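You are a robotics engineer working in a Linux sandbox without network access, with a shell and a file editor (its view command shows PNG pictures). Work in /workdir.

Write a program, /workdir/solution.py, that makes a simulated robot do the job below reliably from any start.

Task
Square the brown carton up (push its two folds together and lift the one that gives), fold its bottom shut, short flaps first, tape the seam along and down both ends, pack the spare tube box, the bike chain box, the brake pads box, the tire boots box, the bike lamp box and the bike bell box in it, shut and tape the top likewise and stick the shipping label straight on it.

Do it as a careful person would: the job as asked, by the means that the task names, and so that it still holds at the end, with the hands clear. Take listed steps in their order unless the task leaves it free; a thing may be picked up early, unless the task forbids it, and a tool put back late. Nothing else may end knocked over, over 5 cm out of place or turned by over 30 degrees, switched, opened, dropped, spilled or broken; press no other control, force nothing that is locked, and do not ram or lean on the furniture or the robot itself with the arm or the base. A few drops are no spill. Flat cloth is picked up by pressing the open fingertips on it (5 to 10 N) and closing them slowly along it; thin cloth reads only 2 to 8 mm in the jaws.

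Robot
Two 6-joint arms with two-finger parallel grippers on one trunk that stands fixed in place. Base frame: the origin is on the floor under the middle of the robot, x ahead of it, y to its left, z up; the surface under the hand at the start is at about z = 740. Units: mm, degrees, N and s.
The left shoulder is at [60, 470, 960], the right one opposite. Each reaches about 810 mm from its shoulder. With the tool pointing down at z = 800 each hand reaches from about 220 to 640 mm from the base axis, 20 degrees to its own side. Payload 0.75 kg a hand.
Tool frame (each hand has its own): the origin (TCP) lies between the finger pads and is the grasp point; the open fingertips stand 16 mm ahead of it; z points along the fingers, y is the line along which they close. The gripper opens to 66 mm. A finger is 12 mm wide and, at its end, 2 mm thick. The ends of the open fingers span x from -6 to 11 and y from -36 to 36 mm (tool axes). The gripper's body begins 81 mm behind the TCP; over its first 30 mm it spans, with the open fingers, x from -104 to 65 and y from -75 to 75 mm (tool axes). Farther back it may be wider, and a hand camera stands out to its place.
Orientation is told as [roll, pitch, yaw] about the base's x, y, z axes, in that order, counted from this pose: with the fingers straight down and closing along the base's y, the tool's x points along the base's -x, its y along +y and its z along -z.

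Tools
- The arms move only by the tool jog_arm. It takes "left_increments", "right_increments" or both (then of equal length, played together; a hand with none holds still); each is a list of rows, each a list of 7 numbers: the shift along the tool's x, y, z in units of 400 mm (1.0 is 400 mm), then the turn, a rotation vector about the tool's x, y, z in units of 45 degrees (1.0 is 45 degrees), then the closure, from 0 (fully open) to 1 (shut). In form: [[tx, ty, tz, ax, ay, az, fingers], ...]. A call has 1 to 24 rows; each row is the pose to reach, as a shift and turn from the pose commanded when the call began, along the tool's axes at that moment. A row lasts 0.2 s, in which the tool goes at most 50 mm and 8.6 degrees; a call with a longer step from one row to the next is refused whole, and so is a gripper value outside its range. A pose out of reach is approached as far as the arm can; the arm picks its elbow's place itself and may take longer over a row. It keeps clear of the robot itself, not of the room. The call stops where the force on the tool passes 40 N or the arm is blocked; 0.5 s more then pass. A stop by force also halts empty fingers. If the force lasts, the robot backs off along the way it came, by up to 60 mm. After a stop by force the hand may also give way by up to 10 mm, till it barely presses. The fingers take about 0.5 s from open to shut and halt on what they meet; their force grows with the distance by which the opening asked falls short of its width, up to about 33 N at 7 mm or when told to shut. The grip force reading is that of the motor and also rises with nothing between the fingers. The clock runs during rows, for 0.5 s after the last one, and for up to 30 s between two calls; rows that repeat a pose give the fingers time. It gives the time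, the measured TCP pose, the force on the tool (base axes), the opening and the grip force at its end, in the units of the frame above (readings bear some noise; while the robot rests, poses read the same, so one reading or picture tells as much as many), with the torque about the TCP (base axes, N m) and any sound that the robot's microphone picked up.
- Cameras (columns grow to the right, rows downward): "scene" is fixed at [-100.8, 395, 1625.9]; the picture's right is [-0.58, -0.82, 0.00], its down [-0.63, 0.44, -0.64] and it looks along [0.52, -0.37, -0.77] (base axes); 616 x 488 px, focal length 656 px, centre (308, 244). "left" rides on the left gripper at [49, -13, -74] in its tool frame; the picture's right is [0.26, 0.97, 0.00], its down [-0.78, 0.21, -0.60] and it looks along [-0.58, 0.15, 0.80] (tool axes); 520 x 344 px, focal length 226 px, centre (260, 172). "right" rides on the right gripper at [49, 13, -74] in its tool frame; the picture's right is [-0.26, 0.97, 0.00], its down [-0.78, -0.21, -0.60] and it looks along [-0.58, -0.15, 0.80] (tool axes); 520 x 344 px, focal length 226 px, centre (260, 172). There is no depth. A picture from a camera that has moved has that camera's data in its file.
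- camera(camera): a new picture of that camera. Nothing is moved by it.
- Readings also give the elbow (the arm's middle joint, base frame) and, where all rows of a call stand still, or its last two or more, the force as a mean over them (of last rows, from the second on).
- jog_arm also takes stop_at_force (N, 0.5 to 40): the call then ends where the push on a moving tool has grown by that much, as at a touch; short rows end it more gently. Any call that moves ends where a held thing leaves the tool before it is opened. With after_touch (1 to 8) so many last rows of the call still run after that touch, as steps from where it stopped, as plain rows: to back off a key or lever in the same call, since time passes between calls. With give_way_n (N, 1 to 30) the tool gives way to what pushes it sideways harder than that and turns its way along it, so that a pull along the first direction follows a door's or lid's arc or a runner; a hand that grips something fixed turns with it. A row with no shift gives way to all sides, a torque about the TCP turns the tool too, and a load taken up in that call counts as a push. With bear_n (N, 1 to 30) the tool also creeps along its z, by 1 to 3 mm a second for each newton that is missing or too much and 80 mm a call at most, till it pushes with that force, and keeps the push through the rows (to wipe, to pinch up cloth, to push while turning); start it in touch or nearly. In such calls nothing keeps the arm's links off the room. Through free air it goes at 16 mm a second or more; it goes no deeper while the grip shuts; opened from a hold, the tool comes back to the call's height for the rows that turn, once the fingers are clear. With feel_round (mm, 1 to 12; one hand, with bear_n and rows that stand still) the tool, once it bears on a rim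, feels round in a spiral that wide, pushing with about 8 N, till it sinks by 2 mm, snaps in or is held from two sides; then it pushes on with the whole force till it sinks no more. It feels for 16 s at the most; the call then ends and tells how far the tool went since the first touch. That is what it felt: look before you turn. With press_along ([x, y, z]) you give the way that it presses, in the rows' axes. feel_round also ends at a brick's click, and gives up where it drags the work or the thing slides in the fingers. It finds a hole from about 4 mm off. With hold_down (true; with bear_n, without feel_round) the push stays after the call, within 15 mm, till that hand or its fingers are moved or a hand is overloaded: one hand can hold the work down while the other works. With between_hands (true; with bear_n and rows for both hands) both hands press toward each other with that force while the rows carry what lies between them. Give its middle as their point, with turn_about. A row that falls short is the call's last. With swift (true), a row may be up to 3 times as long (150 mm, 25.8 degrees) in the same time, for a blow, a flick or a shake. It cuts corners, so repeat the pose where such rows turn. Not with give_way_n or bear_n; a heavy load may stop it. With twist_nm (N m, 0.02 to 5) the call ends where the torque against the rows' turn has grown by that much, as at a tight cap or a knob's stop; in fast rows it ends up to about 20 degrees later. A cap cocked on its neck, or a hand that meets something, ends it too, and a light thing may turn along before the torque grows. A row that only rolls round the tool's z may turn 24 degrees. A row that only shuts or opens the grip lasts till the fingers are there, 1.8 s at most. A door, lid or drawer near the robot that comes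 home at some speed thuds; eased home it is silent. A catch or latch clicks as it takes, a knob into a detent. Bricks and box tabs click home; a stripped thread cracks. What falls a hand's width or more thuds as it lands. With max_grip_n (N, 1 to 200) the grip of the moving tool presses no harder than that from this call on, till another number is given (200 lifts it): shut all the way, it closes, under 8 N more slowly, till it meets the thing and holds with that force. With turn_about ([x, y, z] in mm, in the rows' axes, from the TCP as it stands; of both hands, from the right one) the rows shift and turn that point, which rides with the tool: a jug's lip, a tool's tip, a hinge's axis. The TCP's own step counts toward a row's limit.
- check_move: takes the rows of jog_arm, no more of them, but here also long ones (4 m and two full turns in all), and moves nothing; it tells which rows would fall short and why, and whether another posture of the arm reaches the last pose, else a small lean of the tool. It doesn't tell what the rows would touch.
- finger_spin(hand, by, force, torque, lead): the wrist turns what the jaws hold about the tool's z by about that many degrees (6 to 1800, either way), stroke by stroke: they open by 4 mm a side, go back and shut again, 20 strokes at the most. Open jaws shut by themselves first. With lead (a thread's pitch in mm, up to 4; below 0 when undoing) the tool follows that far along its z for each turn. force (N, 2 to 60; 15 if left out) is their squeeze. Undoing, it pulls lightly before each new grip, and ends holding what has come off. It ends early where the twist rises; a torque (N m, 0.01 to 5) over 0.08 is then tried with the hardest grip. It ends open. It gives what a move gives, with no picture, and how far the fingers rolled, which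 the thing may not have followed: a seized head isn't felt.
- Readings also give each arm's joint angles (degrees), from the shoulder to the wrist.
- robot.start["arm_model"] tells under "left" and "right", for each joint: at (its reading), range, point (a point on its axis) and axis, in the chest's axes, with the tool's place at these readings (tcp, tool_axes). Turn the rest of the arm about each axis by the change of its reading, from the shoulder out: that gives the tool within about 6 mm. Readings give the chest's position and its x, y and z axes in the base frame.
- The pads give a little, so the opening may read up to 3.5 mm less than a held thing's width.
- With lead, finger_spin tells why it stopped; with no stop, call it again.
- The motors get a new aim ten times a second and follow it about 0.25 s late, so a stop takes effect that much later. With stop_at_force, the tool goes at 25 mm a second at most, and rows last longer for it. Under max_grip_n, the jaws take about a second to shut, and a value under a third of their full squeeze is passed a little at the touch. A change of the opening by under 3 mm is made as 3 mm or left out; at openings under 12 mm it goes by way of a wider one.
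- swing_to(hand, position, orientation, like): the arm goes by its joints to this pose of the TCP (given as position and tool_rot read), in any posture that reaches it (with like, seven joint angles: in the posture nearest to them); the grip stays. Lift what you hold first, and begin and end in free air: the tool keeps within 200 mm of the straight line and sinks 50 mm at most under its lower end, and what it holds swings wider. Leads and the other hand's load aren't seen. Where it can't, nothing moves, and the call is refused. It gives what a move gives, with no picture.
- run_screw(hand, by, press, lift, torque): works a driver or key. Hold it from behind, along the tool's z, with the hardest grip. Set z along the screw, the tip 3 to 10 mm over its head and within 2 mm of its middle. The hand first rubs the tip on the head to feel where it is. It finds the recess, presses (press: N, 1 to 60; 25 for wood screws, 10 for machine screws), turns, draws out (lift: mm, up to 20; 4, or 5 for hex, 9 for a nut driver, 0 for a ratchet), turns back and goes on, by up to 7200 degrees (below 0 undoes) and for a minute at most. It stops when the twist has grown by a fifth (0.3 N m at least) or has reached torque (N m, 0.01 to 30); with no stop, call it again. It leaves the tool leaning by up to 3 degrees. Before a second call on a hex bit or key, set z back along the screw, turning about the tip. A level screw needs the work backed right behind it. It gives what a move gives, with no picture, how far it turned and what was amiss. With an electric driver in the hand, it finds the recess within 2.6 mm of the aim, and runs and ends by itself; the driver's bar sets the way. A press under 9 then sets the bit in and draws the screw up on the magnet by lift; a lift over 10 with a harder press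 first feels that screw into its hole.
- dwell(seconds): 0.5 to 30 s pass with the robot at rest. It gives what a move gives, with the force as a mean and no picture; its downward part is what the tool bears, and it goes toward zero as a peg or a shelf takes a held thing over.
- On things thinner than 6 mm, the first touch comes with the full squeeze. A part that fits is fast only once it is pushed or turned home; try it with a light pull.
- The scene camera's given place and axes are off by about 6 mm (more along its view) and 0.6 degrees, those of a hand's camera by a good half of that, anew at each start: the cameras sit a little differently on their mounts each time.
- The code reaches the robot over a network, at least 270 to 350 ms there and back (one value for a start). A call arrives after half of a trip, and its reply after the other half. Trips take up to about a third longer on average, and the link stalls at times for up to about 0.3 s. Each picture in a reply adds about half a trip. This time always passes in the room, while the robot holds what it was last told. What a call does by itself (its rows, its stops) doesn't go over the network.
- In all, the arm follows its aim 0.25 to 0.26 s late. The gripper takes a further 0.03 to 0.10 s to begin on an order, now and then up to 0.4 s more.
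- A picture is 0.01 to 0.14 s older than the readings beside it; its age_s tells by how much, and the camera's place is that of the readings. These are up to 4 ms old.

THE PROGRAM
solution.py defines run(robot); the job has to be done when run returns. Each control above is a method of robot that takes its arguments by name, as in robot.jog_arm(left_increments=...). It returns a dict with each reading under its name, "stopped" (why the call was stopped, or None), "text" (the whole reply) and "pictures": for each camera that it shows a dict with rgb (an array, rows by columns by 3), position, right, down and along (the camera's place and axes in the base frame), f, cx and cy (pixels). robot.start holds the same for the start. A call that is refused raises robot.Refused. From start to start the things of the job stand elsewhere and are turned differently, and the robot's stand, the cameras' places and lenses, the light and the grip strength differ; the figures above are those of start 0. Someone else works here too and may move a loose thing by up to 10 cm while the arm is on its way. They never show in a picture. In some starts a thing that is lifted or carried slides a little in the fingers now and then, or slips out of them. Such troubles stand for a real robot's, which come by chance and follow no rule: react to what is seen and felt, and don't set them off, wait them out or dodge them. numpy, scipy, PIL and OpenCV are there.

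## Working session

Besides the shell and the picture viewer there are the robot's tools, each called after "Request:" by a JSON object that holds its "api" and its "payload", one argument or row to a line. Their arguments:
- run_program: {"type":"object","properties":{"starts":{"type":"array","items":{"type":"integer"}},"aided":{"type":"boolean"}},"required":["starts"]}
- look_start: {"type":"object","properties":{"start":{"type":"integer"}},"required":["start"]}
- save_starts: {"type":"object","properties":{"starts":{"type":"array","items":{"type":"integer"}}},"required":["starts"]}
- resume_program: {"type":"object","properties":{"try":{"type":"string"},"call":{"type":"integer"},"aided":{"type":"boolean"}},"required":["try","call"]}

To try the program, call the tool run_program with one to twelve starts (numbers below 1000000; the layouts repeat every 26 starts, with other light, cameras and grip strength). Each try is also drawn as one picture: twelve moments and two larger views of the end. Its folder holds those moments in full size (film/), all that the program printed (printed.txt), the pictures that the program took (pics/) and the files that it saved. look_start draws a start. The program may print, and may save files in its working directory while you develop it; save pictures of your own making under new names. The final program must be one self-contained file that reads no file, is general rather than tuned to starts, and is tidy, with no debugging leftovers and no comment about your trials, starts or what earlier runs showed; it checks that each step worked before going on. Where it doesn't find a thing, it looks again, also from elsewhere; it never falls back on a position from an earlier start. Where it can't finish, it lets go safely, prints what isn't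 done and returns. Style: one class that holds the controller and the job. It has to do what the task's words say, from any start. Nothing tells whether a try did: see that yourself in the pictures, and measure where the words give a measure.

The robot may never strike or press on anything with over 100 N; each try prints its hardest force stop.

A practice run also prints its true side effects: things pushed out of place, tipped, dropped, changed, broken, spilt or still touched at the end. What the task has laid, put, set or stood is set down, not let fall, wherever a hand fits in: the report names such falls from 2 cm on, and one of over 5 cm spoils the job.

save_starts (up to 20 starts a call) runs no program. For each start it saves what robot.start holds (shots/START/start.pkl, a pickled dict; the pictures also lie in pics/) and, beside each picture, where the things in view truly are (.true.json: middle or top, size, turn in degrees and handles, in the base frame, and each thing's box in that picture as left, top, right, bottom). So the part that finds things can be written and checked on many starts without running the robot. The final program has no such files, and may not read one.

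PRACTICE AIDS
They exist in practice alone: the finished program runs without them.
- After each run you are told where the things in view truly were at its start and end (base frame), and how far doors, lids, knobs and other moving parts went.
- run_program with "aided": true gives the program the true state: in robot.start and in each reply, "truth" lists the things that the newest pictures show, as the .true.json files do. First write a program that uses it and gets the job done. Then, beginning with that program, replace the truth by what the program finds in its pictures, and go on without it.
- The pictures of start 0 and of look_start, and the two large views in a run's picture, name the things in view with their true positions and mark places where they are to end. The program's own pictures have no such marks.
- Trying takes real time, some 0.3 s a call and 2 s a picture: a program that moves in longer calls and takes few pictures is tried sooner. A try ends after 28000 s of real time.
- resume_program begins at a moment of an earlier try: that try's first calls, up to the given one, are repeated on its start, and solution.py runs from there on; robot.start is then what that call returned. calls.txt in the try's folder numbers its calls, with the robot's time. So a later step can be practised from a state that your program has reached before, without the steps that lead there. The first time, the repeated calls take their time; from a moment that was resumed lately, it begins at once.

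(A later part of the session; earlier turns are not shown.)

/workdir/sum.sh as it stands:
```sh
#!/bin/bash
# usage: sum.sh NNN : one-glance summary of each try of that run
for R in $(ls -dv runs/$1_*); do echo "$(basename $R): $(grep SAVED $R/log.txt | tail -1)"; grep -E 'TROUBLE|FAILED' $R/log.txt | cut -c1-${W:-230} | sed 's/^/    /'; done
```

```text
truly, at the end (base frame, mm): brown carton middle [345.0, -180.0, 792.0], turned 137.0 degrees; shipping label middle [381.0, -147.0, 845.0], turned 47.0 degrees; brown carton front top flap middle [373.0, -151.0, 843.0], turned to 90.3 degrees (shut 90.0, open 0.0); brown carton left top flap middle [457.0, -173.0, 839.0], turned to 90.0 degrees (shut 90.0, open 0.0); brown carton left wall middle [486.0, -202.0, 792.0], turned to 90.5 degrees (shut 90.0, open 0.0); brown carton back top flap middle [430.0, -92.0, 843.0], turned to 90.2 degrees (shut 90.0, open 0.0); brown carton right top flap middle [346.0, -69.0, 839.0], turned to 90.2 degrees (shut 90.0, open 0.0); red tape gun middle [548.0, -343.0, 769.0], turned 6.0 degrees; label feeder middle [545.0, -542.0, 777.0], turned -79.0 degrees
truly, parts that move: brown carton back bottom flap turns from 90 (shut) to 0 (open) degrees: 0 at the start, -5.7 to 90.7 on the way, 90.3 at the end; brown carton front bottom flap turns from 90 (shut) to 0 (open) degrees: 0 at the start, 0 to 90.7 on the way, 90.1 at the end; brown carton left bottom flap turns from 90 (shut) to 0 (open) degrees: 0 at the start, 0 to 154.6 on the way, 90.1 at the end; brown carton back wall turns from 90 (shut) to 0 (open) degrees: 178 at the start, 45 to 178 on the way, 89.5 at the end; brown carton left wall turns from 90 (shut) to 0 (open) degrees: 2 at the start, 2 to 135 on the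 way, 90.5 at the end; brown carton back top flap turns from 90 (shut) to 0 (open) degrees: 0 at the start, -78.9 to 90.3 on the way, 90.2 at the end; brown carton front top flap turns from 90 (shut) to 0 (open) degrees: 0 at the start, -76.7 to 90.3 on the way, 90.3 at the end; brown carton left top flap turns from 90 (shut) to 0 (open) degrees: 0 at the start, 0 to 146 on the way, 90 at the end

start 5: the program ran to its end; ended at 2738 s after 1008 calls; force stops 0; side effects: none; picture: runs/077_start5/film.png
truly, at the start (base frame, mm): brown carton middle [355.0, 50.0, 742.0], turned -63.0 degrees; spare tube box middle [463.0, 436.0, 760.0], turned 7.0 degrees; brown carton inside top [315.0, 30.0, 823.0], turned -63.0 degrees; bike chain box middle [518.0, 245.0, 752.0], turned 15.0 degrees; brake pads box middle [506.0, 358.0, 751.0], turned 1.0 degrees; tire boots box middle [409.0, 239.0, 751.0], turned -10.0 degrees; bike lamp box middle [344.0, 334.0, 757.0], turned -110.0 degrees; bike bell box middle [272.0, 249.0, 759.0], turned -94.0 degrees; shipping label middle [551.0, -533.0, 815.0], turned -85.0 degrees; brown carton back bottom flap middle [345.0, -134.0, 751.0], turned to 0.0 degrees (shut 90.0, open 0.0); brown carton back wall middle [426.0, -93.0, 751.0], turned to 178.0 degrees (shut 90.0, open 0.0); brown carton front bottom flap middle [273.0, 9.0, 742.0], turned to 0.0 degrees (shut 90.0, open 0.0); brown carton left bottom flap middle [261.0, 42.0, 748.0], turned to 0.0 degrees (shut 90.0, open 0.0); brown carton left wall middle [339.0, 81.0, 748.0], turned to 2.0 degrees (shut 90.0, open 0.0); brown carton back top flap middle [508.0, -53.0, 751.0], turned to 0.0 degrees (shut 90.0, open 0.0); brown carton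 front top flap middle [437.0, 90.0, 742.0], turned to 0.0 degrees (shut 90.0, open 0.0)
truly, at the end (base frame, mm): brown carton middle [344.0, -184.0, 792.0], turned 133.0 degrees; shipping label middle [380.0, -150.0, 845.0], turned 45.0 degrees; brown carton front top flap middle [374.0, -156.0, 843.0], turned to 90.3 degrees (shut 90.0, open 0.0); brown carton left top flap middle [454.0, -182.0, 839.0], turned to 90.0 degrees (shut 90.0, open 0.0); brown carton left wall middle [483.0, -211.0, 792.0], turned to 88.5 degrees (shut 90.0, open 0.0); red tape gun middle [487.0, -332.0, 769.0], turned 21.0 degrees; brown carton back top flap middle [431.0, -96.0, 843.0], turned to 90.2 degrees (shut 90.0, open 0.0); brown carton right top flap middle [351.0, -70.0, 839.0], turned to 90.3 degrees (shut 90.0, open 0.0)
truly, parts that move: brown carton back bottom flap turns from 90 (shut) to 0 (open) degrees: 0 at the start, -4.7 to 90.6 on the way, 90.3 at the end; brown carton back wall turns from 90 (shut) to 0 (open) degrees: 178 at the start, 45 to 178 on the way, 91.5 at the end; brown carton front bottom flap turns from 90 (shut) to 0 (open) degrees: 0 at the start, 0 to 90.6 on the way, 90.3 at the end; brown carton left bottom flap turns from 90 (shut) to 0 (open) degrees: 0 at the start, 0 to 159.8 on the way, 89.7 at the end; brown carton left wall turns from 90 (shut) to 0 (open) degrees: 2 at the start, 2 to 135 on the way, 88.5 at the end; brown carton back top flap turns from 90 (shut) to 0 (open) degrees: 0 at the start, -78.4 to 90.3 on the way, 90.2 at the end; brown carton front top flap turns from 90 (shut) to 0 (open) degrees: 0 at the start, -76.4 to 90.3 on the way, 90.3 at the end; brown carton right bottom flap turns from 90 (shut) to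 0 (open) degrees: -0 at the start, -0 to 162 on the way, 90 at the end

start 7: the program ran to its end; ended at 3629 s after 1302 calls; force stops 0; side effects: none; picture: runs/077_start7/film.png
truly, at the start (base frame, mm): brown carton middle [476.0, 81.0, 742.0], turned -81.0 degrees; spare tube box middle [702.0, 389.0, 760.0], turned 3.0 degrees; brown carton inside top [432.0, 74.0, 823.0], turned -81.0 degrees; bike chain box middle [704.0, 273.0, 752.0], turned 30.0 degrees; brake pads box middle [566.0, 392.0, 751.0], turned 22.0 degrees; tire boots box middle [584.0, 293.0, 751.0], turned -14.0 degrees; bike lamp box middle [431.0, 423.0, 757.0], turned -66.0 degrees; bike bell box middle [446.0, 257.0, 759.0], turned -80.0 degrees; shipping label middle [732.0, -474.0, 815.0], turned -87.0 degrees; brown carton back bottom flap middle [410.0, -91.0, 751.0], turned to 0.0 degrees (shut 90.0, open 0.0); brown carton front bottom flap middle [386.0, 67.0, 742.0], turned to 0.0 degrees (shut 90.0, open 0.0); brown carton left bottom flap middle [384.0, 103.0, 748.0], turned to 0.0 degrees (shut 90.0, open 0.0); brown carton back wall middle [500.0, -77.0, 751.0], turned to 178.0 degrees (shut 90.0, open 0.0); brown carton left wall middle [471.0, 116.0, 748.0], turned to 2.0 degrees (shut 90.0, open 0.0); brown carton left top flap middle [557.0, 129.0, 748.0], turned to 0.0 degrees (shut 90.0, open 0.0); brown carton back top flap middle [590.0, -64.0, 751.0], turned to 0.0 degrees (shut 90.0, open 0.0)
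truly, at the end (base frame, mm): brown carton middle [386.0, -167.0, 792.0], turned 136.0 degrees; shipping label middle [423.0, -132.0, 845.0], turned 45.0 degrees; brown carton front top flap middle [415.0, -138.0, 843.0], turned to 90.2 degrees (shut 90.0, open 0.0); brown carton left top flap middle [495.0, -160.0, 839.0], turned to 89.9 degrees (shut 90.0, open 0.0); brown carton right top flap middle [387.0, -52.0, 839.0], turned to 89.9 degrees (shut 90.0, open 0.0); brown carton left wall middle [525.0, -187.0, 792.0], turned to 87.6 degrees (shut 90.0, open 0.0); brown carton back top flap middle [467.0, -74.0, 843.0], turned to 90.2 degrees (shut 90.0, open 0.0)
truly, parts that move: brown carton back bottom flap turns from 90 (shut) to 0 (open) degrees: 0 at the start, -4.5 to 90.7 on the way, 90.2 at the end; brown carton front bottom flap turns from 90 (shut) to 0 (open) degrees: 0 at the start, 0 to 90.7 on the way, 90 at the end; brown carton left bottom flap turns from 90 (shut) to 0 (open) degrees: 0 at the start, 0 to 164.6 on the way, 89.9 at the end; brown carton back wall turns from 90 (shut) to 0 (open) degrees: 178 at the start, 45 to 178 on the way, 92.4 at the end; brown carton left wall turns from 90 (shut) to 0 (open) degrees: 2 at the start, 2 to 135 on the way, 87.6 at the end; brown carton left top flap turns from 90 (shut) to 0 (open) degrees: 0 at the start, 0 to 146.1 on the way, 89.9 at the end; brown carton back top flap turns from 90 (shut) to 0 (open) degrees: 0 at the start, -78.4 to 90.3 on the way, 90.2 at the end; brown carton front top flap turns from 90 (shut) to 0 (open) degrees: 0 at the start, -76.2 to 90.3 on the way, 90.2 at the end

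start 9: the program ran to its end; ended at 2613 s after 957 calls; force stops 0; side effects: none; picture: runs/077_start9/film.png
truly, at the start (base frame, mm): brown carton middle [443.0, -13.0, 742.0], turned -123.0 degrees; spare tube box middle [522.0, 356.0, 760.0], turned 6.0 degrees; brown carton inside top [406.0, 12.0, 823.0], turned -123.0 degrees; bike chain box middle [562.0, 236.0, 752.0], turned 34.0 degrees; brake pads box middle [403.0, 330.0, 751.0], turned 2.0 degrees; tire boots box middle [411.0, 250.0, 751.0], turned -9.0 degrees; bike lamp box middle [298.0, 396.0, 757.0], turned -66.0 degrees; bike bell box middle [303.0, 236.0, 759.0], turned -125.0 degrees; shipping label middle [566.0, -507.0, 815.0], turned -101.0 degrees; brown carton back bottom flap middle [279.0, -95.0, 751.0], turned to 0.0 degrees (shut 90.0, open 0.0); brown carton back wall middle [355.0, -146.0, 751.0], turned to 178.0 degrees (shut 90.0, open 0.0); brown carton front bottom flap middle [367.0, 38.0, 742.0], turned to 0.0 degrees (shut 90.0, open 0.0); brown carton left bottom flap middle [390.0, 65.0, 748.0], turned to 0.0 degrees (shut 90.0, open 0.0); brown carton left wall middle [463.0, 17.0, 748.0], turned to 2.0 degrees (shut 90.0, open 0.0); brown carton back top flap middle [431.0, -196.0, 751.0], turned to 0.0 degrees (shut 90.0, open 0.0); brown carton front top flap middle [520.0, -63.0, 742.0], turned to 0.0 degrees (shut 90.0, open 0.0)
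truly, at the end (base frame, mm): brown carton middle [345.0, -182.0, 792.0], turned 138.0 degrees; shipping label middle [378.0, -145.0, 845.0], turned 48.0 degrees; brown carton front top flap middle [372.0, -152.0, 843.0], turned to 90.3 degrees (shut 90.0, open 0.0); brown carton left top flap middle [453.0, -171.0, 839.0], turned to 90.0 degrees (shut 90.0, open 0.0); red tape gun middle [486.0, -343.0, 769.0], turned 5.0 degrees; brown carton left wall middle [484.0, -197.0, 792.0], turned to 88.1 degrees (shut 90.0, open 0.0); brown carton right top flap middle [342.0, -68.0, 839.0], turned to 90.0 degrees (shut 90.0, open 0.0); brown carton back top flap middle [423.0, -87.0, 843.0], turned to 90.2 degrees (shut 90.0, open 0.0)
truly, parts that move: brown carton back bottom flap turns from 90 (shut) to 0 (open) degrees: 0 at the start, -2 to 90.6 on the way, 90.2 at the end; brown carton back wall turns from 90 (shut) to 0 (open) degrees: 178 at the start, 45 to 178 on the way, 91.9 at the end; brown carton front bottom flap turns from 90 (shut) to 0 (open) degrees: 0 at the start, 0 to 90.5 on the way, 90.2 at the end; brown carton left bottom flap turns from 90 (shut) to 0 (open) degrees: 0 at the start, 0 to 159.2 on the way, 89.7 at the end; brown carton left wall turns from 90 (shut) to 0 (open) degrees: 2 at the start, 2 to 135 on the way, 88.1 at the end; brown carton back top flap turns from 90 (shut) to 0 (open) degrees: 0 at the start, -79.3 to 90.3 on the way, 90.2 at the end; brown carton front top flap turns from 90 (shut) to 0 (open) degrees: 0 at the start, -76.5 to 90.3 on the way, 90.3 at the end; brown carton right top flap turns from 90 (shut) to 0 (open) degrees: -0 at the start, -0 to 146.2 on the way, 90 at the end

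start 10: the program ran to its end; ended at 2852 s after 1047 calls; force stops 0; side effects: none; picture: runs/077_start10/film.png
truly, at the start (base frame, mm): brown carton middle [363.0, 75.0, 742.0], turned -83.0 degrees; spare tube box middle [675.0, 351.0, 760.0], turned 12.0 degrees; brown carton inside top [319.0, 69.0, 823.0], turned -83.0 degrees; bike chain box middle [582.0, 258.0, 752.0], turned -8.0 degrees; brake pads box middle [448.0, 385.0, 751.0], turned 32.0 degrees; tire boots box middle [471.0, 273.0, 751.0], turned -11.0 degrees; bike lamp box middle [348.0, 388.0, 757.0], turned -105.0 degrees; bike bell box middle [363.0, 246.0, 759.0], turned -101.0 degrees; shipping label middle [549.0, -493.0, 815.0], turned -67.0 degrees; brown carton front bottom flap middle [272.0, 63.0, 742.0], turned to 0.0 degrees (shut 90.0, open 0.0); brown carton back bottom flap middle [292.0, -95.0, 751.0], turned to 0.0 degrees (shut 90.0, open 0.0); brown carton left bottom flap middle [272.0, 99.0, 748.0], turned to 0.0 degrees (shut 90.0, open 0.0); brown carton back wall middle [383.0, -84.0, 751.0], turned to 178.0 degrees (shut 90.0, open 0.0); brown carton left wall middle [359.0, 110.0, 748.0], turned to 2.0 degrees (shut 90.0, open 0.0); brown carton front top flap middle [454.0, 86.0, 742.0], turned to 0.0 degrees (shut 90.0, open 0.0); brown carton left top flap middle [446.0, 120.0, 748.0], turned to 0.0 degrees (shut 90.0, open 0.0)
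truly, at the end (base frame, mm): brown carton middle [348.0, -187.0, 792.0], turned 141.0 degrees; shipping label middle [381.0, -148.0, 845.0], turned 50.0 degrees; brown carton front top flap middle [373.0, -156.0, 843.0], turned to 90.3 degrees (shut 90.0, open 0.0); brown carton left top flap middle [456.0, -172.0, 839.0], turned to 90.0 degrees (shut 90.0, open 0.0); brown carton right top flap middle [340.0, -74.0, 839.0], turned to 90.3 degrees (shut 90.0, open 0.0); brown carton left wall middle [488.0, -196.0, 792.0], turned to 88.5 degrees (shut 90.0, open 0.0); brown carton back top flap middle [422.0, -89.0, 843.0], turned to 90.2 degrees (shut 90.0, open 0.0); red tape gun middle [524.0, -335.0, 769.0], turned -4.0 degrees; label feeder middle [573.0, -483.0, 777.0], turned -67.0 degrees
truly, parts that move: brown carton front bottom flap turns from 90 (shut) to 0 (open) degrees: 0 at the start, -1.8 to 90.7 on the way, 90.3 at the end; brown carton back bottom flap turns from 90 (shut) to 0 (open) degrees: 0 at the start, -3 to 90.6 on the way, 90.3 at the end; brown carton left bottom flap turns from 90 (shut) to 0 (open) degrees: 0 at the start, 0 to 164.8 on the way, 90.1 at the end; brown carton back wall turns from 90 (shut) to 0 (open) degrees: 178 at the start, 45 to 178 on the way, 91.5 at the end; brown carton left wall turns from 90 (shut) to 0 (open) degrees: 2 at the start, 2 to 135 on the way, 88.5 at the end; brown carton front top flap turns from 90 (shut) to 0 (open) degrees: 0 at the start, -77.5 to 90.3 on the way, 90.3 at the end; brown carton left top flap turns from 90 (shut) to 0 (open) degrees: 0 at the start, 0 to 146 on the way, 90 at the end; brown carton back top flap turns from 90 (shut) to 0 (open) degrees: 0 at the start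, -78.5 to 90.3 on the way, 90.2 at the end

start 11: the program ran to its end; ended at 2771 s after 1015 calls; force stops 0; side effects: none; picture: runs/077_start11/film.png
truly, at the start (base frame, mm): brown carton middle [417.0, 49.0, 742.0], turned -70.0 degrees; spare tube box middle [465.0, 436.0, 760.0], turned -13.0 degrees; brown carton inside top [375.0, 34.0, 823.0], turned -70.0 degrees; bike chain box middle [546.0, 258.0, 752.0], turned 16.0 degrees; brake pads box middle [527.0, 350.0, 751.0], turned -10.0 degrees; tire boots box middle [399.0, 292.0, 751.0], turned 30.0 degrees; bike lamp box middle [286.0, 362.0, 757.0], turned -62.0 degrees; bike bell box middle [309.0, 246.0, 759.0], turned -78.0 degrees; shipping label middle [515.0, -530.0, 815.0], turned -79.0 degrees; brown carton front bottom flap middle [331.0, 18.0, 742.0], turned to 0.0 degrees (shut 90.0, open 0.0); brown carton left bottom flap middle [323.0, 52.0, 748.0], turned to 0.0 degrees (shut 90.0, open 0.0); brown carton left wall middle [406.0, 82.0, 748.0], turned to 2.0 degrees (shut 90.0, open 0.0); brown carton back bottom flap middle [385.0, -132.0, 751.0], turned to 0.0 degrees (shut 90.0, open 0.0); brown carton left top flap middle [488.0, 111.0, 748.0], turned to 0.0 degrees (shut 90.0, open 0.0); brown carton back wall middle [471.0, -102.0, 751.0], turned to 178.0 degrees (shut 90.0, open 0.0); brown carton front top flap middle [503.0, 80.0, 742.0], turned to 0.0 degrees (shut 90.0, open 0.0)
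truly, at the end (base frame, mm): brown carton middle [346.0, -186.0, 792.0], turned 139.0 degrees; shipping label middle [378.0, -150.0, 845.0], turned 49.0 degrees; brown carton front top flap middle [373.0, -155.0, 843.0], turned to 90.2 degrees (shut 90.0, open 0.0); brown carton left top flap middle [455.0, -174.0, 839.0], turned to 89.9 degrees (shut 90.0, open 0.0); brown carton left wall middle [486.0, -200.0, 792.0], turned to 88.5 degrees (shut 90.0, open 0.0); red tape gun middle [498.0, -327.0, 769.0], turned 2.0 degrees; brown carton right top flap middle [341.0, -72.0, 839.0], turned to 90.3 degrees (shut 90.0, open 0.0); brown carton back top flap middle [424.0, -91.0, 843.0], turned to 90.2 degrees (shut 90.0, open 0.0); label feeder middle [540.0, -525.0, 777.0], turned -79.0 degrees
truly, parts that move: brown carton front bottom flap turns from 90 (shut) to 0 (open) degrees: 0 at the start, -0.2 to 90.6 on the way, 90 at the end; brown carton left bottom flap turns from 90 (shut) to 0 (open) degrees: 0 at the start, 0 to 160.9 on the way, 89.7 at the end; brown carton left wall turns from 90 (shut) to 0 (open) degrees: 2 at the start, 2 to 135 on the way, 88.5 at the end; brown carton back bottom flap turns from 90 (shut) to 0 (open) degrees: 0 at the start, -2 to 90.6 on the way, 90 at the end; brown carton left top flap turns from 90 (shut) to 0 (open) degrees: 0 at the start, 0 to 145.6 on the way, 89.9 at the end; brown carton back wall turns from 90 (shut) to 0 (open) degrees: 178 at the start, 45 to 178 on the way, 91.5 at the end; brown carton front top flap turns from 90 (shut) to 0 (open) degrees: 0 at the start, -77.4 to 90.3 on the way, 90.2 at the end; brown carton back top flap turns from 90 (shut) to 0 (open) degrees: 0 at the start,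 -78.1 to 90.3 on the way, 90.2 at the end

start 12: the program ran to its end; ended at 2905 s after 1035 calls; force stops 0; side effects: none; picture: runs/077_start12/film.png
truly, at the start (base frame, mm): brown carton middle [502.0, 56.0, 742.0], turned -95.0 degrees; spare tube box middle [708.0, 326.0, 760.0], turned 4.0 degrees; brown carton inside top [457.0, 60.0, 823.0], turned -95.0 degrees; bike chain box middle [640.0, 209.0, 752.0], turned -29.0 degrees; brake pads box middle [541.0, 352.0, 751.0], turned -1.0 degrees; tire boots box middle [488.0, 274.0, 751.0], turned -6.0 degrees; bike lamp box middle [426.0, 358.0, 757.0], turned -82.0 degrees; bike bell box middle [397.0, 231.0, 759.0], turned -109.0 degrees; shipping label middle [519.0, -506.0, 815.0], turned -93.0 degrees; brown carton back bottom flap middle [397.0, -95.0, 751.0], turned to 0.0 degrees (shut 90.0, open 0.0); brown carton back wall middle [488.0, -103.0, 751.0], turned to 178.0 degrees (shut 90.0, open 0.0); brown carton front bottom flap middle [411.0, 64.0, 742.0], turned to 0.0 degrees (shut 90.0, open 0.0); brown carton left bottom flap middle [418.0, 99.0, 748.0], turned to 0.0 degrees (shut 90.0, open 0.0); brown carton left wall middle [505.0, 91.0, 748.0], turned to 2.0 degrees (shut 90.0, open 0.0); brown carton back top flap middle [579.0, -111.0, 751.0], turned to 0.0 degrees (shut 90.0, open 0.0); brown carton front top flap middle [593.0, 48.0, 742.0], turned to 0.0 degrees (shut 90.0, open 0.0)
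truly, at the end (base frame, mm): brown carton middle [345.0, -184.0, 792.0], turned 136.0 degrees; shipping label middle [380.0, -152.0, 845.0], turned 45.0 degrees; brown carton front top flap middle [373.0, -155.0, 843.0], turned to 90.3 degrees (shut 90.0, open 0.0); brown carton left top flap middle [453.0, -177.0, 839.0], turned to 90.0 degrees (shut 90.0, open 0.0); brown carton left wall middle [484.0, -204.0, 792.0], turned to 87.6 degrees (shut 90.0, open 0.0); brown carton back top flap middle [426.0, -91.0, 843.0], turned to 90.2 degrees (shut 90.0, open 0.0); brown carton right top flap middle [346.0, -69.0, 839.0], turned to 90.4 degrees (shut 90.0, open 0.0); label feeder middle [545.0, -507.0, 777.0], turned -93.0 degrees
truly, parts that move: brown carton back bottom flap turns from 90 (shut) to 0 (open) degrees: 0 at the start, -2.8 to 90.6 on the way, 90 at the end; brown carton back wall turns from 90 (shut) to 0 (open) degrees: 178 at the start, 45 to 178 on the way, 92.4 at the end; brown carton front bottom flap turns from 90 (shut) to 0 (open) degrees: 0 at the start, 0 to 90.6 on the way, 90 at the end; brown carton left bottom flap turns from 90 (shut) to 0 (open) degrees: 0 at the start, 0 to 158.9 on the way, 89.7 at the end; brown carton left wall turns from 90 (shut) to 0 (open) degrees: 2 at the start, 2 to 135 on the way, 87.6 at the end; brown carton back top flap turns from 90 (shut) to 0 (open) degrees: 0 at the start, -78.5 to 90.3 on the way, 90.2 at the end; brown carton front top flap turns from 90 (shut) to 0 (open) degrees: 0 at the start, -76.5 to 90.3 on the way, 90.3 at the end; brown carton left top flap turns from 90 (shut) to 0 (open) degrees: 0 at the start, 0 to 146 on the way, 90 at the end

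start 13: the program ran to its end; ended at 2696 s after 985 calls; force stops 0; side effects: none; picture: runs/077_start13/film.png
truly, at the start (base frame, mm): spare tube box middle [532.0, 344.0, 760.0], turned 10.0 degrees; brown carton inside top [437.0, 75.0, 823.0], turned -98.0 degrees; bike chain box middle [541.0, 245.0, 752.0], turned -6.0 degrees; brake pads box middle [416.0, 334.0, 751.0], turned 9.0 degrees; tire boots box middle [430.0, 253.0, 751.0], turned -6.0 degrees; bike lamp box middle [307.0, 333.0, 757.0], turned -85.0 degrees; bike bell box middle [318.0, 226.0, 759.0], turned -106.0 degrees; shipping label middle [428.0, -542.0, 815.0], turned -89.0 degrees; brown carton back bottom flap middle [369.0, -77.0, 751.0], turned to 0.0 degrees (shut 90.0, open 0.0); brown carton left bottom flap middle [399.0, 115.0, 748.0], turned to 0.0 degrees (shut 90.0, open 0.0); brown carton back wall middle [460.0, -89.0, 751.0], turned to 178.0 degrees (shut 90.0, open 0.0); brown carton front bottom flap middle [391.0, 81.0, 742.0], turned to 0.0 degrees (shut 90.0, open 0.0); brown carton left wall middle [486.0, 104.0, 748.0], turned to 2.0 degrees (shut 90.0, open 0.0); brown carton back top flap middle [550.0, -101.0, 751.0], turned to 0.0 degrees (shut 90.0, open 0.0); brown carton left top flap middle [572.0, 92.0, 748.0], turned to 0.0 degrees (shut 90.0, open 0.0); brown carton front top flap middle [572.0, 57.0, 742.0], turned to 0.0 degrees (shut 90.0, open 0.0)
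truly, at the end (base frame, mm): brown carton middle [344.0, -182.0, 792.0], turned 138.0 degrees; shipping label middle [382.0, -150.0, 845.0], turned 49.0 degrees; brown carton front top flap middle [371.0, -152.0, 843.0], turned to 90.3 degrees (shut 90.0, open 0.0); brown carton left top flap middle [453.0, -171.0, 839.0], turned to 90.0 degrees (shut 90.0, open 0.0); label feeder middle [454.0, -541.0, 777.0], turned -89.0 degrees; red tape gun middle [490.0, -365.0, 769.0], turned -10.0 degrees; brown carton left wall middle [484.0, -198.0, 792.0], turned to 88.6 degrees (shut 90.0, open 0.0); brown carton right top flap middle [341.0, -69.0, 839.0], turned to 90.0 degrees (shut 90.0, open 0.0); brown carton back top flap middle [423.0, -88.0, 843.0], turned to 90.2 degrees (shut 90.0, open 0.0)
truly, parts that move: brown carton back bottom flap turns from 90 (shut) to 0 (open) degrees: 0 at the start, -2.8 to 90.7 on the way, 90 at the end; brown carton left bottom flap turns from 90 (shut) to 0 (open) degrees: 0 at the start, 0 to 164.3 on the way, 89.7 at the end; brown carton back wall turns from 90 (shut) to 0 (open) degrees: 178 at the start, 45 to 178 on the way, 91.4 at the end; brown carton front bottom flap turns from 90 (shut) to 0 (open) degrees: 0 at the start, 0 to 90.7 on the way, 90.3 at the end; brown carton left wall turns from 90 (shut) to 0 (open) degrees: 2 at the start, 2 to 135 on the way, 88.6 at the end; brown carton back top flap turns from 90 (shut) to 0 (open) degrees: 0 at the start, -78.3 to 90.3 on the way, 90.2 at the end; brown carton left top flap turns from 90 (shut) to 0 (open) degrees: 0 at the start, 0 to 146 on the way, 90 at the end; brown carton front top flap turns from 90 (shut) to 0 (open) degrees: 0 at the start, -77.1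 to 90.3 on the way, 90.3 at the end

start 21: the program ran to its end; ended at 2727 s after 1010 calls; force stops 0; side effects: none; picture: runs/077_start21/film.png
truly, at the start (base frame, mm): brown carton middle [405.0, 35.0, 742.0], turned -90.0 degrees; spare tube box middle [535.0, 345.0, 760.0], turned -4.0 degrees; brown carton inside top [360.0, 35.0, 823.0], turned -90.0 degrees; bike chain box middle [525.0, 240.0, 752.0], turned 3.0 degrees; brake pads box middle [410.0, 350.0, 751.0], turned 5.0 degrees; tire boots box middle [405.0, 245.0, 751.0], turned -6.0 degrees; bike lamp box middle [305.0, 345.0, 757.0], turned -86.0 degrees; bike bell box middle [305.0, 240.0, 759.0], turned -95.0 degrees; shipping label middle [490.0, -500.0, 815.0], turned -90.0 degrees; brown carton back bottom flap middle [314.0, -125.0, 751.0], turned to 0.0 degrees (shut 90.0, open 0.0); brown carton back wall middle [405.0, -125.0, 751.0], turned to 178.0 degrees (shut 90.0, open 0.0); brown carton front bottom flap middle [314.0, 35.0, 742.0], turned to 0.0 degrees (shut 90.0, open 0.0); brown carton left bottom flap middle [318.0, 70.0, 748.0], turned to 0.0 degrees (shut 90.0, open 0.0); brown carton back top flap middle [496.0, -125.0, 751.0], turned to 0.0 degrees (shut 90.0, open 0.0); brown carton left wall middle [405.0, 70.0, 748.0], turned to 2.0 degrees (shut 90.0, open 0.0); brown carton front top flap middle [496.0, 35.0, 742.0], turned to 0.0 degrees (shut 90.0, open 0.0)
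truly, at the end (base frame, mm): brown carton middle [347.0, -184.0, 792.0], turned 140.0 degrees; shipping label middle [379.0, -147.0, 845.0], turned 50.0 degrees; brown carton front top flap middle [373.0, -153.0, 843.0], turned to 90.3 degrees (shut 90.0, open 0.0); brown carton left top flap middle [455.0, -169.0, 839.0], turned to 90.0 degrees (shut 90.0, open 0.0); red tape gun middle [456.0, -353.0, 769.0], turned 9.0 degrees; brown carton left wall middle [487.0, -194.0, 792.0], turned to 88.3 degrees (shut 90.0, open 0.0); brown carton right top flap middle [339.0, -70.0, 839.0], turned to 90.3 degrees (shut 90.0, open 0.0); brown carton back top flap middle [422.0, -87.0, 843.0], turned to 90.2 degrees (shut 90.0, open 0.0); label feeder middle [516.0, -500.0, 777.0], turned -90.0 degrees
truly, parts that move: brown carton back bottom flap turns from 90 (shut) to 0 (open) degrees: 0 at the start, -1.9 to 90.7 on the way, 90 at the end; brown carton back wall turns from 90 (shut) to 0 (open) degrees: 178 at the start, 45 to 178 on the way, 91.7 at the end; brown carton front bottom flap turns from 90 (shut) to 0 (open) degrees: 0 at the start, 0 to 90.5 on the way, 90 at the end; brown carton left bottom flap turns from 90 (shut) to 0 (open) degrees: 0 at the start, 0 to 157.8 on the way, 89.7 at the end; brown carton back top flap turns from 90 (shut) to 0 (open) degrees: 0 at the start, -79.3 to 90.3 on the way, 90.2 at the end; brown carton left wall turns from 90 (shut) to 0 (open) degrees: 2 at the start, 2 to 135 on the way, 88.3 at the end; brown carton front top flap turns from 90 (shut) to 0 (open) degrees: 0 at the start, -77.2 to 90.3 on the way, 90.3 at the end; brown carton right bottom flap turns from 90 (shut) to 0 (open) degrees: -0 at the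 start, -0 to 163.3 on the way, 89.7 at the end
```

```bash
cd /workdir && cp -r src src_077 && ./sum.sh 077 && grep -h stuck runs/077_*/log.txt | cut -c1-80
```

```text
077_start1: SAVED check call 1011 t 2793 real 3495
077_start2: SAVED check call 1064 t 2926 real 3461
077_start3: SAVED check call 919 t 2465 real 3141
077_start4: SAVED check call 993 t 2655 real 3266
077_start5: SAVED check call 1008 t 2736 real 3440
077_start7: SAVED check call 1302 t 3627 real 4058
    TROUBLE 714 a move was cut short (stopped in row 6 (left hand): the held thing left the tool; the commanded pose is now the measured one) ['stow', 'move_box', 'go', 'follow']
077_start9: SAVED check call 957 t 2611 real 3277
077_start10: SAVED check call 1047 t 2850 real 3398
    TROUBLE 155 the carton does not stay square ['square_up']
077_start11: SAVED check call 1015 t 2769 real 3384
077_start12: SAVED check call 1035 t 2903 real 3470
    TROUBLE 114 a finger has slipped off its fold ['square_up', 'push_folds', 'move']
077_start13: SAVED check call 985 t 2694 real 3356
077_start21: SAVED check call 1010 t 2725 real 3329
    TROUBLE 303 the tape gun does not sit well in the fingers ['seal', 'tape', 'look_at_gun']
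    TROUBLE 830 a move was cut short (stopped in row 16 (right hand): the held thing left the tool; the commanded pose is now the measured one) ['seal', 'take_gun', 'bend', 'follow']
   fit check_label stuck 0.83 [-0.7  3.3 -2.2]
   fit check_label stuck 0.82 [-0.6  4.  -0.8]
   fit check_label stuck 0.89 [ 0.3  1.2 -2.6]
   fit check_label stuck 0.88 [-1.2  2.5 -5.1]
   fit check_label stuck 0.89 [ 0.7  5.6 -5.5]
   fit check_label stuck 0.71 [ 2.7  3.2 -1.2]
   fit check_label stuck 0.84 [-0.4  2.4 -2.2]
   fit check_label stuck 0.85 [-0.5  1.6 -0.9]
   fit check_label stuck 0.87 [ 0.4  1.2 -2.3]
   fit check_label stuck 0.78 [ 1.7  1.4 -0.5]
   fit check_label stuck 0.82 [-0.7  4.3 -3. ]
   fit check_label stuck 0.89 [-0.1  1.5 -1.5]
```

```bash
cd /workdir && cat tp.sh faces.py | head -70; ./tp.sh '077_*' | cut -c1-200 | head -40
```

```text
#!/bin/bash
# compact view of all tape passes of a run
for R in $(ls -dv runs/$1); do echo "$(basename $R)"; grep -E '^#[0-9]+ roll|TROUBLE|== tape' $R/log.txt | sed -E 's/^#[0-9]+ roll roller\[(-?[0-9]+) (-?[0-9]+) (-?[0-9]+)\]g([0-9.]+) T([0-9.]+)/\2,\3 g\4/; s/ g2([0-9]\.[0-9])/g\1/; s/g1\.[789]//; s/,? rip/r/g; s/,? snap/S/g; s/^TROUBLE (.{30}).*/!\1\n/; s/^== (.*)/\n\1/' | tr '\n' ' ' | sed 's/  /\n/g'; echo; done
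# rectified views of the carton's end walls and top from the last shots of a step: faces.py run:step ...
from rep import *
import re
def rect(s,sh,O,U,V,w,h,k=1.5):
    u,v=np.meshgrid(np.arange(-w/2,w/2,1/k),np.arange(-h/2,h/2,1/k)); P=O+u[...,None]*U+v[...,None]*V
    return cv2.remap(sh.rgb[:,:,::-1].astype('u1'),np.float32(project(sh,s.eye(sh),P)),None,cv2.INTER_CUBIC)
def views(run,n0,n1):
    F=[f for f in sorted(glob.glob(f'/workdir/runs/{run}/shot_*.pkl')) if n0<=int(f.split('shot_')[1][:4])<=n1]
    return [reload(f) for f in F]
if __name__=='__main__':
  rows=[]
  for a in sys.argv[1:]:
    run,step=a.split(':'); n=int(re.findall(f'SAVED {step} call (\\d+)',open(f'/workdir/runs/{run}/log.txt').read())[0])
    V=views(run,n-30,n)[-3:]; s=V[-1][0]; s.carton=pickle.load(open(f'/workdir/runs/{run}/{step}.pkl','rb'))['carton']; top=s.seam(); x,y=top[:3,0],top[:3,1]; ims=[]
    for O,U,W,N,w,h in ((place(top,[0,-118,-50]),x,-Z,-y,130,130),(top[:3,3],y,x,Z,260,180),(place(top,[0,118,-50]),-x,-Z,y,130,130)):
        sh=max((h_ for _,h_ in V),key=lambda h_:unit(s.eye(h_)[:3,3]-O)@N*h_.f/norm(s.eye(h_)[:3,3]-O)*(1-pick(h_.hidden,project(h_,s.eye(h_),O[None]),True)[0]*.9))
        im=rect(s,sh,O,U,W,w,h)
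        if h==130:
            for d in range(0,101,10): cv2.line(im,(20,int((15+d)*1.5)),(30+10*(d%50==0),int((15+d)*1.5)),(255,255,0))
        ims.append(cv2.copyMakeBorder(im,0,270-im.shape[0],0,2,0))
    im=np.hstack(ims); cv2.putText(im,a,(3,250),0,.55,(255,255,0),1); rows.append(im)
  mont(rows,2,rows[0].shape[1])
077_start1
 tape1 -152,-23 -130,-28 -122,-28g2.6r -116,1g3.2r -104,18r -104,14 -103,14 -94,9r -27,10rrr -23,10 18,10rr 59,7g2.2rr 97,5g2.4rr 107,5g2.4r 118,12 124,13 135,6 137,-5 120,-8g2.4r 120,-23g2.3r 120,-29
tape2 -151,-25 -131,-29 -120,-28g2.6r -117,0g2.9r -107,16r -103,16 -105,14 -94,8r -25,9rrrr -24,9 22,9rr 61,7g2.0rr 99,4g2.3rr 108,4g2.3 117,11 123,13 135,7 136,-4 120,-6g2.3r 119,-22g2.3r 119,-28g2.3
077_start2
 tape1 -151,-24 -130,-30 -120,-29g2.7r -115,0g3.1r -112,17g2.2 -104,16g2.0 -102,17 -91,10rr -24,10rrr -22,10 23,10rr 62,8g2.0r 99,5g2.2rr 108,5g2.2r 118,12 125,13 135,7 135,-3 119,-6g2.7r 117,-20g2.7r
tape2 -152,-25 -131,-30 -120,-29g2.9r -115,-3g3.3r -105,16 -104,14 -100,13 -92,9r -24,8rrrr -21,8 22,8rr 62,7g2.0rr 99,4g2.0rr 109,3g2.0 119,10 124,14 135,7 136,-6 120,-11g2.7r 119,-23g2.7r 119,-29g2.
077_start3
 tape1 -152,-24g2.0 -131,-31g2.0 -115,-30g3.2r -113,0g3.2r -111,17g3.0 -109,19g2.1 -105,13g2.0 -93,8g2.0r -25,10g2.0rrrr -23,10g2.0 20,12g2.0rr 61,7g2.7r 99,6g2.9rr 109,5g2.9r 117,12g2.0 124,13g2.0 13
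tape2 -150,-23g2.0 -130,-30g2.0 -115,-29g3.4r -114,0g3.2r -112,17g2.3 -103,15g2.0 -103,14g2.0 -93,8g2.0r -25,9g2.0rrrr -22,9g2.0 22,10g2.0rr 61,6g2.5r 99,4g2.7rr 109,3g2.9r 118,12g2.0 123,14g2.0 134,8
077_start4
 tape1 -152,-24 -130,-30 -113,-28g3.8r -111,1g3.8rr -109,18g3.6 -112,16g2.2 -104,17g2.1 -94,9r -25,10rrrr -22,10 20,11g2.2rr 62,6g3.2r 100,4g3.2rr 109,4g3.2r 117,12 124,14 135,7 136,-3 112,-5g3.6r 112
tape2 -152,-25 -131,-30 -114,-28g3.8r -112,-3g3.7rr -109,16g2.2 -104,14g2.1 -102,16g2.1 -94,8r -26,9rrr -23,9 22,9g2.1rr 63,5g2.8r 100,2g2.9rr 110,2g2.9r 117,11 123,13 135,7 136,-5 114,-8g3.8r 114,-22
077_start5
 tape1 -152,-23 -130,-28 -115,-28g3.2r -114,0g3.2r -106,18g2.1 -103,16 -102,14 -92,9r -25,10rrr -22,10r 20,9g2.1r 64,5g2.5rr 101,2g2.8rr 110,2g2.8r 117,12 123,14 135,7 135,-6 114,-10g3.2r 114,-19g3.2 
tape2 -151,-25g1.6 -129,-28g1.6 -113,-28g3.5r -112,1g3.2r -107,18 -104,15 -104,14 -97,15 -88,8g1.6r -24,10g1.6rrrr 23,10g1.6rr 61,7g2.3r 99,3g2.5rr 109,3g2.5r 117,12g1.6 123,14g1.6 136,7g1.6 135,-4g1.
077_start7
 tape1 -150,-23g1.6 -131,-30g1.6 -114,-29g2.8r -113,1g2.6r -110,17g2.4 -109,19 -104,19r -92,7r -24,9g2.0rrrr -21,9g2.0 23,9rr 63,5g2.4r 99,3g2.4rr 109,3g2.4r 116,13g1.6 122,15g1.6 134,9g1.6 133,-9g1.6
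 tape2 -151,-21 -131,-30 -115,-29g3.4r -115,-2g3.2r -111,17g2.6 -104,13 -103,12 -92,6g2.0r -25,8g2.0rrrr -23,8g2.0 23,9rr 66,3g2.6rr 100,1g2.6r 111,0g2.6r 116,12 124,14 136,7 135,-6 117,-9g3.2r 117,-2
077_start9
 tape1 -152,-22 -131,-30 -120,-28g2.2r -116,0g2.8r -107,15r -104,14 -104,12 -92,8r -25,9rrr -23,9r 20,10r 63,8rr 100,6g2.2rr 108,5g2.2r 118,12 124,14 135,7 135,-5 118,-11g2.5r 117,-21g2.5 117,-24g2.5 
tape2 -151,-23g1.6 -130,-30g1.6 -116,-29g3.1r -115,-2g3.1rr -106,15g1.6r -103,14g1.6 -102,13g1.6 -94,7g1.6r -28,9g1.6rrr -24,8g1.6r 22,9g1.6rr 62,6rr 99,4r 111,4g2.2r 117,14g1.6 124,14g1.6 135,6g1.6 1
077_start10
!155 the carton does not stay s
 tape1 -152,-24 -131,-31 -117,-30g2.7r -112,1g3.1r -104,17r -104,15 -101,17 -92,9r -26,9rrr -22,9 19,10rr 59,8g2.1rr 98,4g2.5rr 107,4g2.5r 118,10 123,13 135,7 136,-5 119,-8g2.5r 118,-23g2.5r 118,-25g2
tape2 -151,-23 -131,-31 -116,-30g2.8r -112,-1g3.1r -106,16 -104,13 -102,11 -93,8r -25,8rrr -22,8 21,8rr 63,7rr 99,4g2.1r 108,4g2.1r 118,11 124,14 134,8 136,-6 118,-9g3.0r 118,-22g3.0 118,-24g3.0 116,-
077_start11
 tape1 -153,-23 -131,-28 -116,-28g3.2r -115,1g3.0r -108,17 -104,16 -103,16 -94,10rr -27,11rrr -25,11 21,10rrr 60,8g2.4r 97,5g2.7rr 108,4g2.7r 117,12 123,14 135,8 135,-4 115,-9g3.0r 115,-23g3.0 115,-24
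tape2 -151,-24 -131,-29 -118,-28g3.2r -115,-1g3.5rr -107,17 -103,15 -103,17 -93,9r -27,10rrr -24,10r 22,10rr 60,8g2.1rr 98,5g2.4r 107,5g2.4r 119,12 124,14 135,7 136,-4 118,-8g2.7r 117,-21g3.0 117,-25g
077_start12
!114 a finger has slipped off i
 tape1 -151,-26 -130,-30 -116,-27g3.1r -111,2g3.4r -111,16g2.4 -102,18 -102,16 -91,10rr -23,10rrr -20,10r 24,10rr 61,7g2.4r 100,4g2.9rr 110,4g2.9r 119,11 124,16 134,7 136,-7 116,-9g3.1r 114,-21g3.1 11
tape2 -152,-24 -129,-29 -115,-28g3.4r -112,-1g3.4r -106,15g2.1 -104,14 -104,15 -92,6r -24,7rrrr -21,7 24,9rr 64,7g2.1rr 98,4g2.4rr 110,4g2.4 118,12 124,15 135,8 136,-6 116,-7g2.9r 116,-24g2.9 116,-24g
077_start13
 tape1 -150,-25 -129,-28 -117,-27g3.2r -114,-1g3.0r -103,17g2.0 -104,15g2.0 -104,13g2.0 -93,10g2.0rr -26,11g2.0rrr -22,11g2.0 19,10g2.0rr 65,8g2.1rr 98,5g2.3rr 108,4g2.3 118,12r 124,12 136,7 136,-4 11
tape2 -151,-24 -130,-28 -118,-28g2.9r -115,-1g2.9r -105,16g2.0 -103,15g2.0 -103,13g2.0 -94,7r -24,8rrrr -22,8 22,9rr 62,7g2.0rr 99,4g2.3r 110,4g2.3r 119,10 124,14 135,7 135,-5 118,-7g2.7r 117,-24g2.5 
077_start21
 tape1 -150,-23 -130,-30 -117,-28g2.8r -116,3g2.8r -105,17g2.0 -104,14g2.0 !303 the tape gun does not sit
 -152,-23 -132,-30 -119,-30g2.8r -115,-1g2.8r -105,17g2.0 -104,14g2.0 -104,11g2.0 -93,8rr -25,9g2.0rrr -24,9g2.0 19,10g2.0rr 62,7g2.0rr 98,4g2.4rr 108,4g2.4r 118,11 123,13 134,7 135,-5 118,-9g2.4r 118
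tape2 !830 a move was cut short (stop
-153,-25 -130,-29 -118,-29g2.8r -113,-1g3.1r -107,17 -104,15 -102,15 -94,7r -25,8rrrr -24,8 19,9rr 62,8g2.0rr 98,4g2.4rr 107,4g2.4 118,11 123,14 134,8 135,-5 118,-9g2.8r 118,-23g2.4r 118,-25g2.4 116,-
```

```bash
cd /workdir && python3 faces.py 077_start1:tape1 077_start1:check 077_start2:tape1 077_start2:check 077_start4:tape1 077_start4:check 077_start7:tape1 077_start7:check 077_start21:tape1 077_start21:check 2>&1 | head
```

```text
(no output)
```

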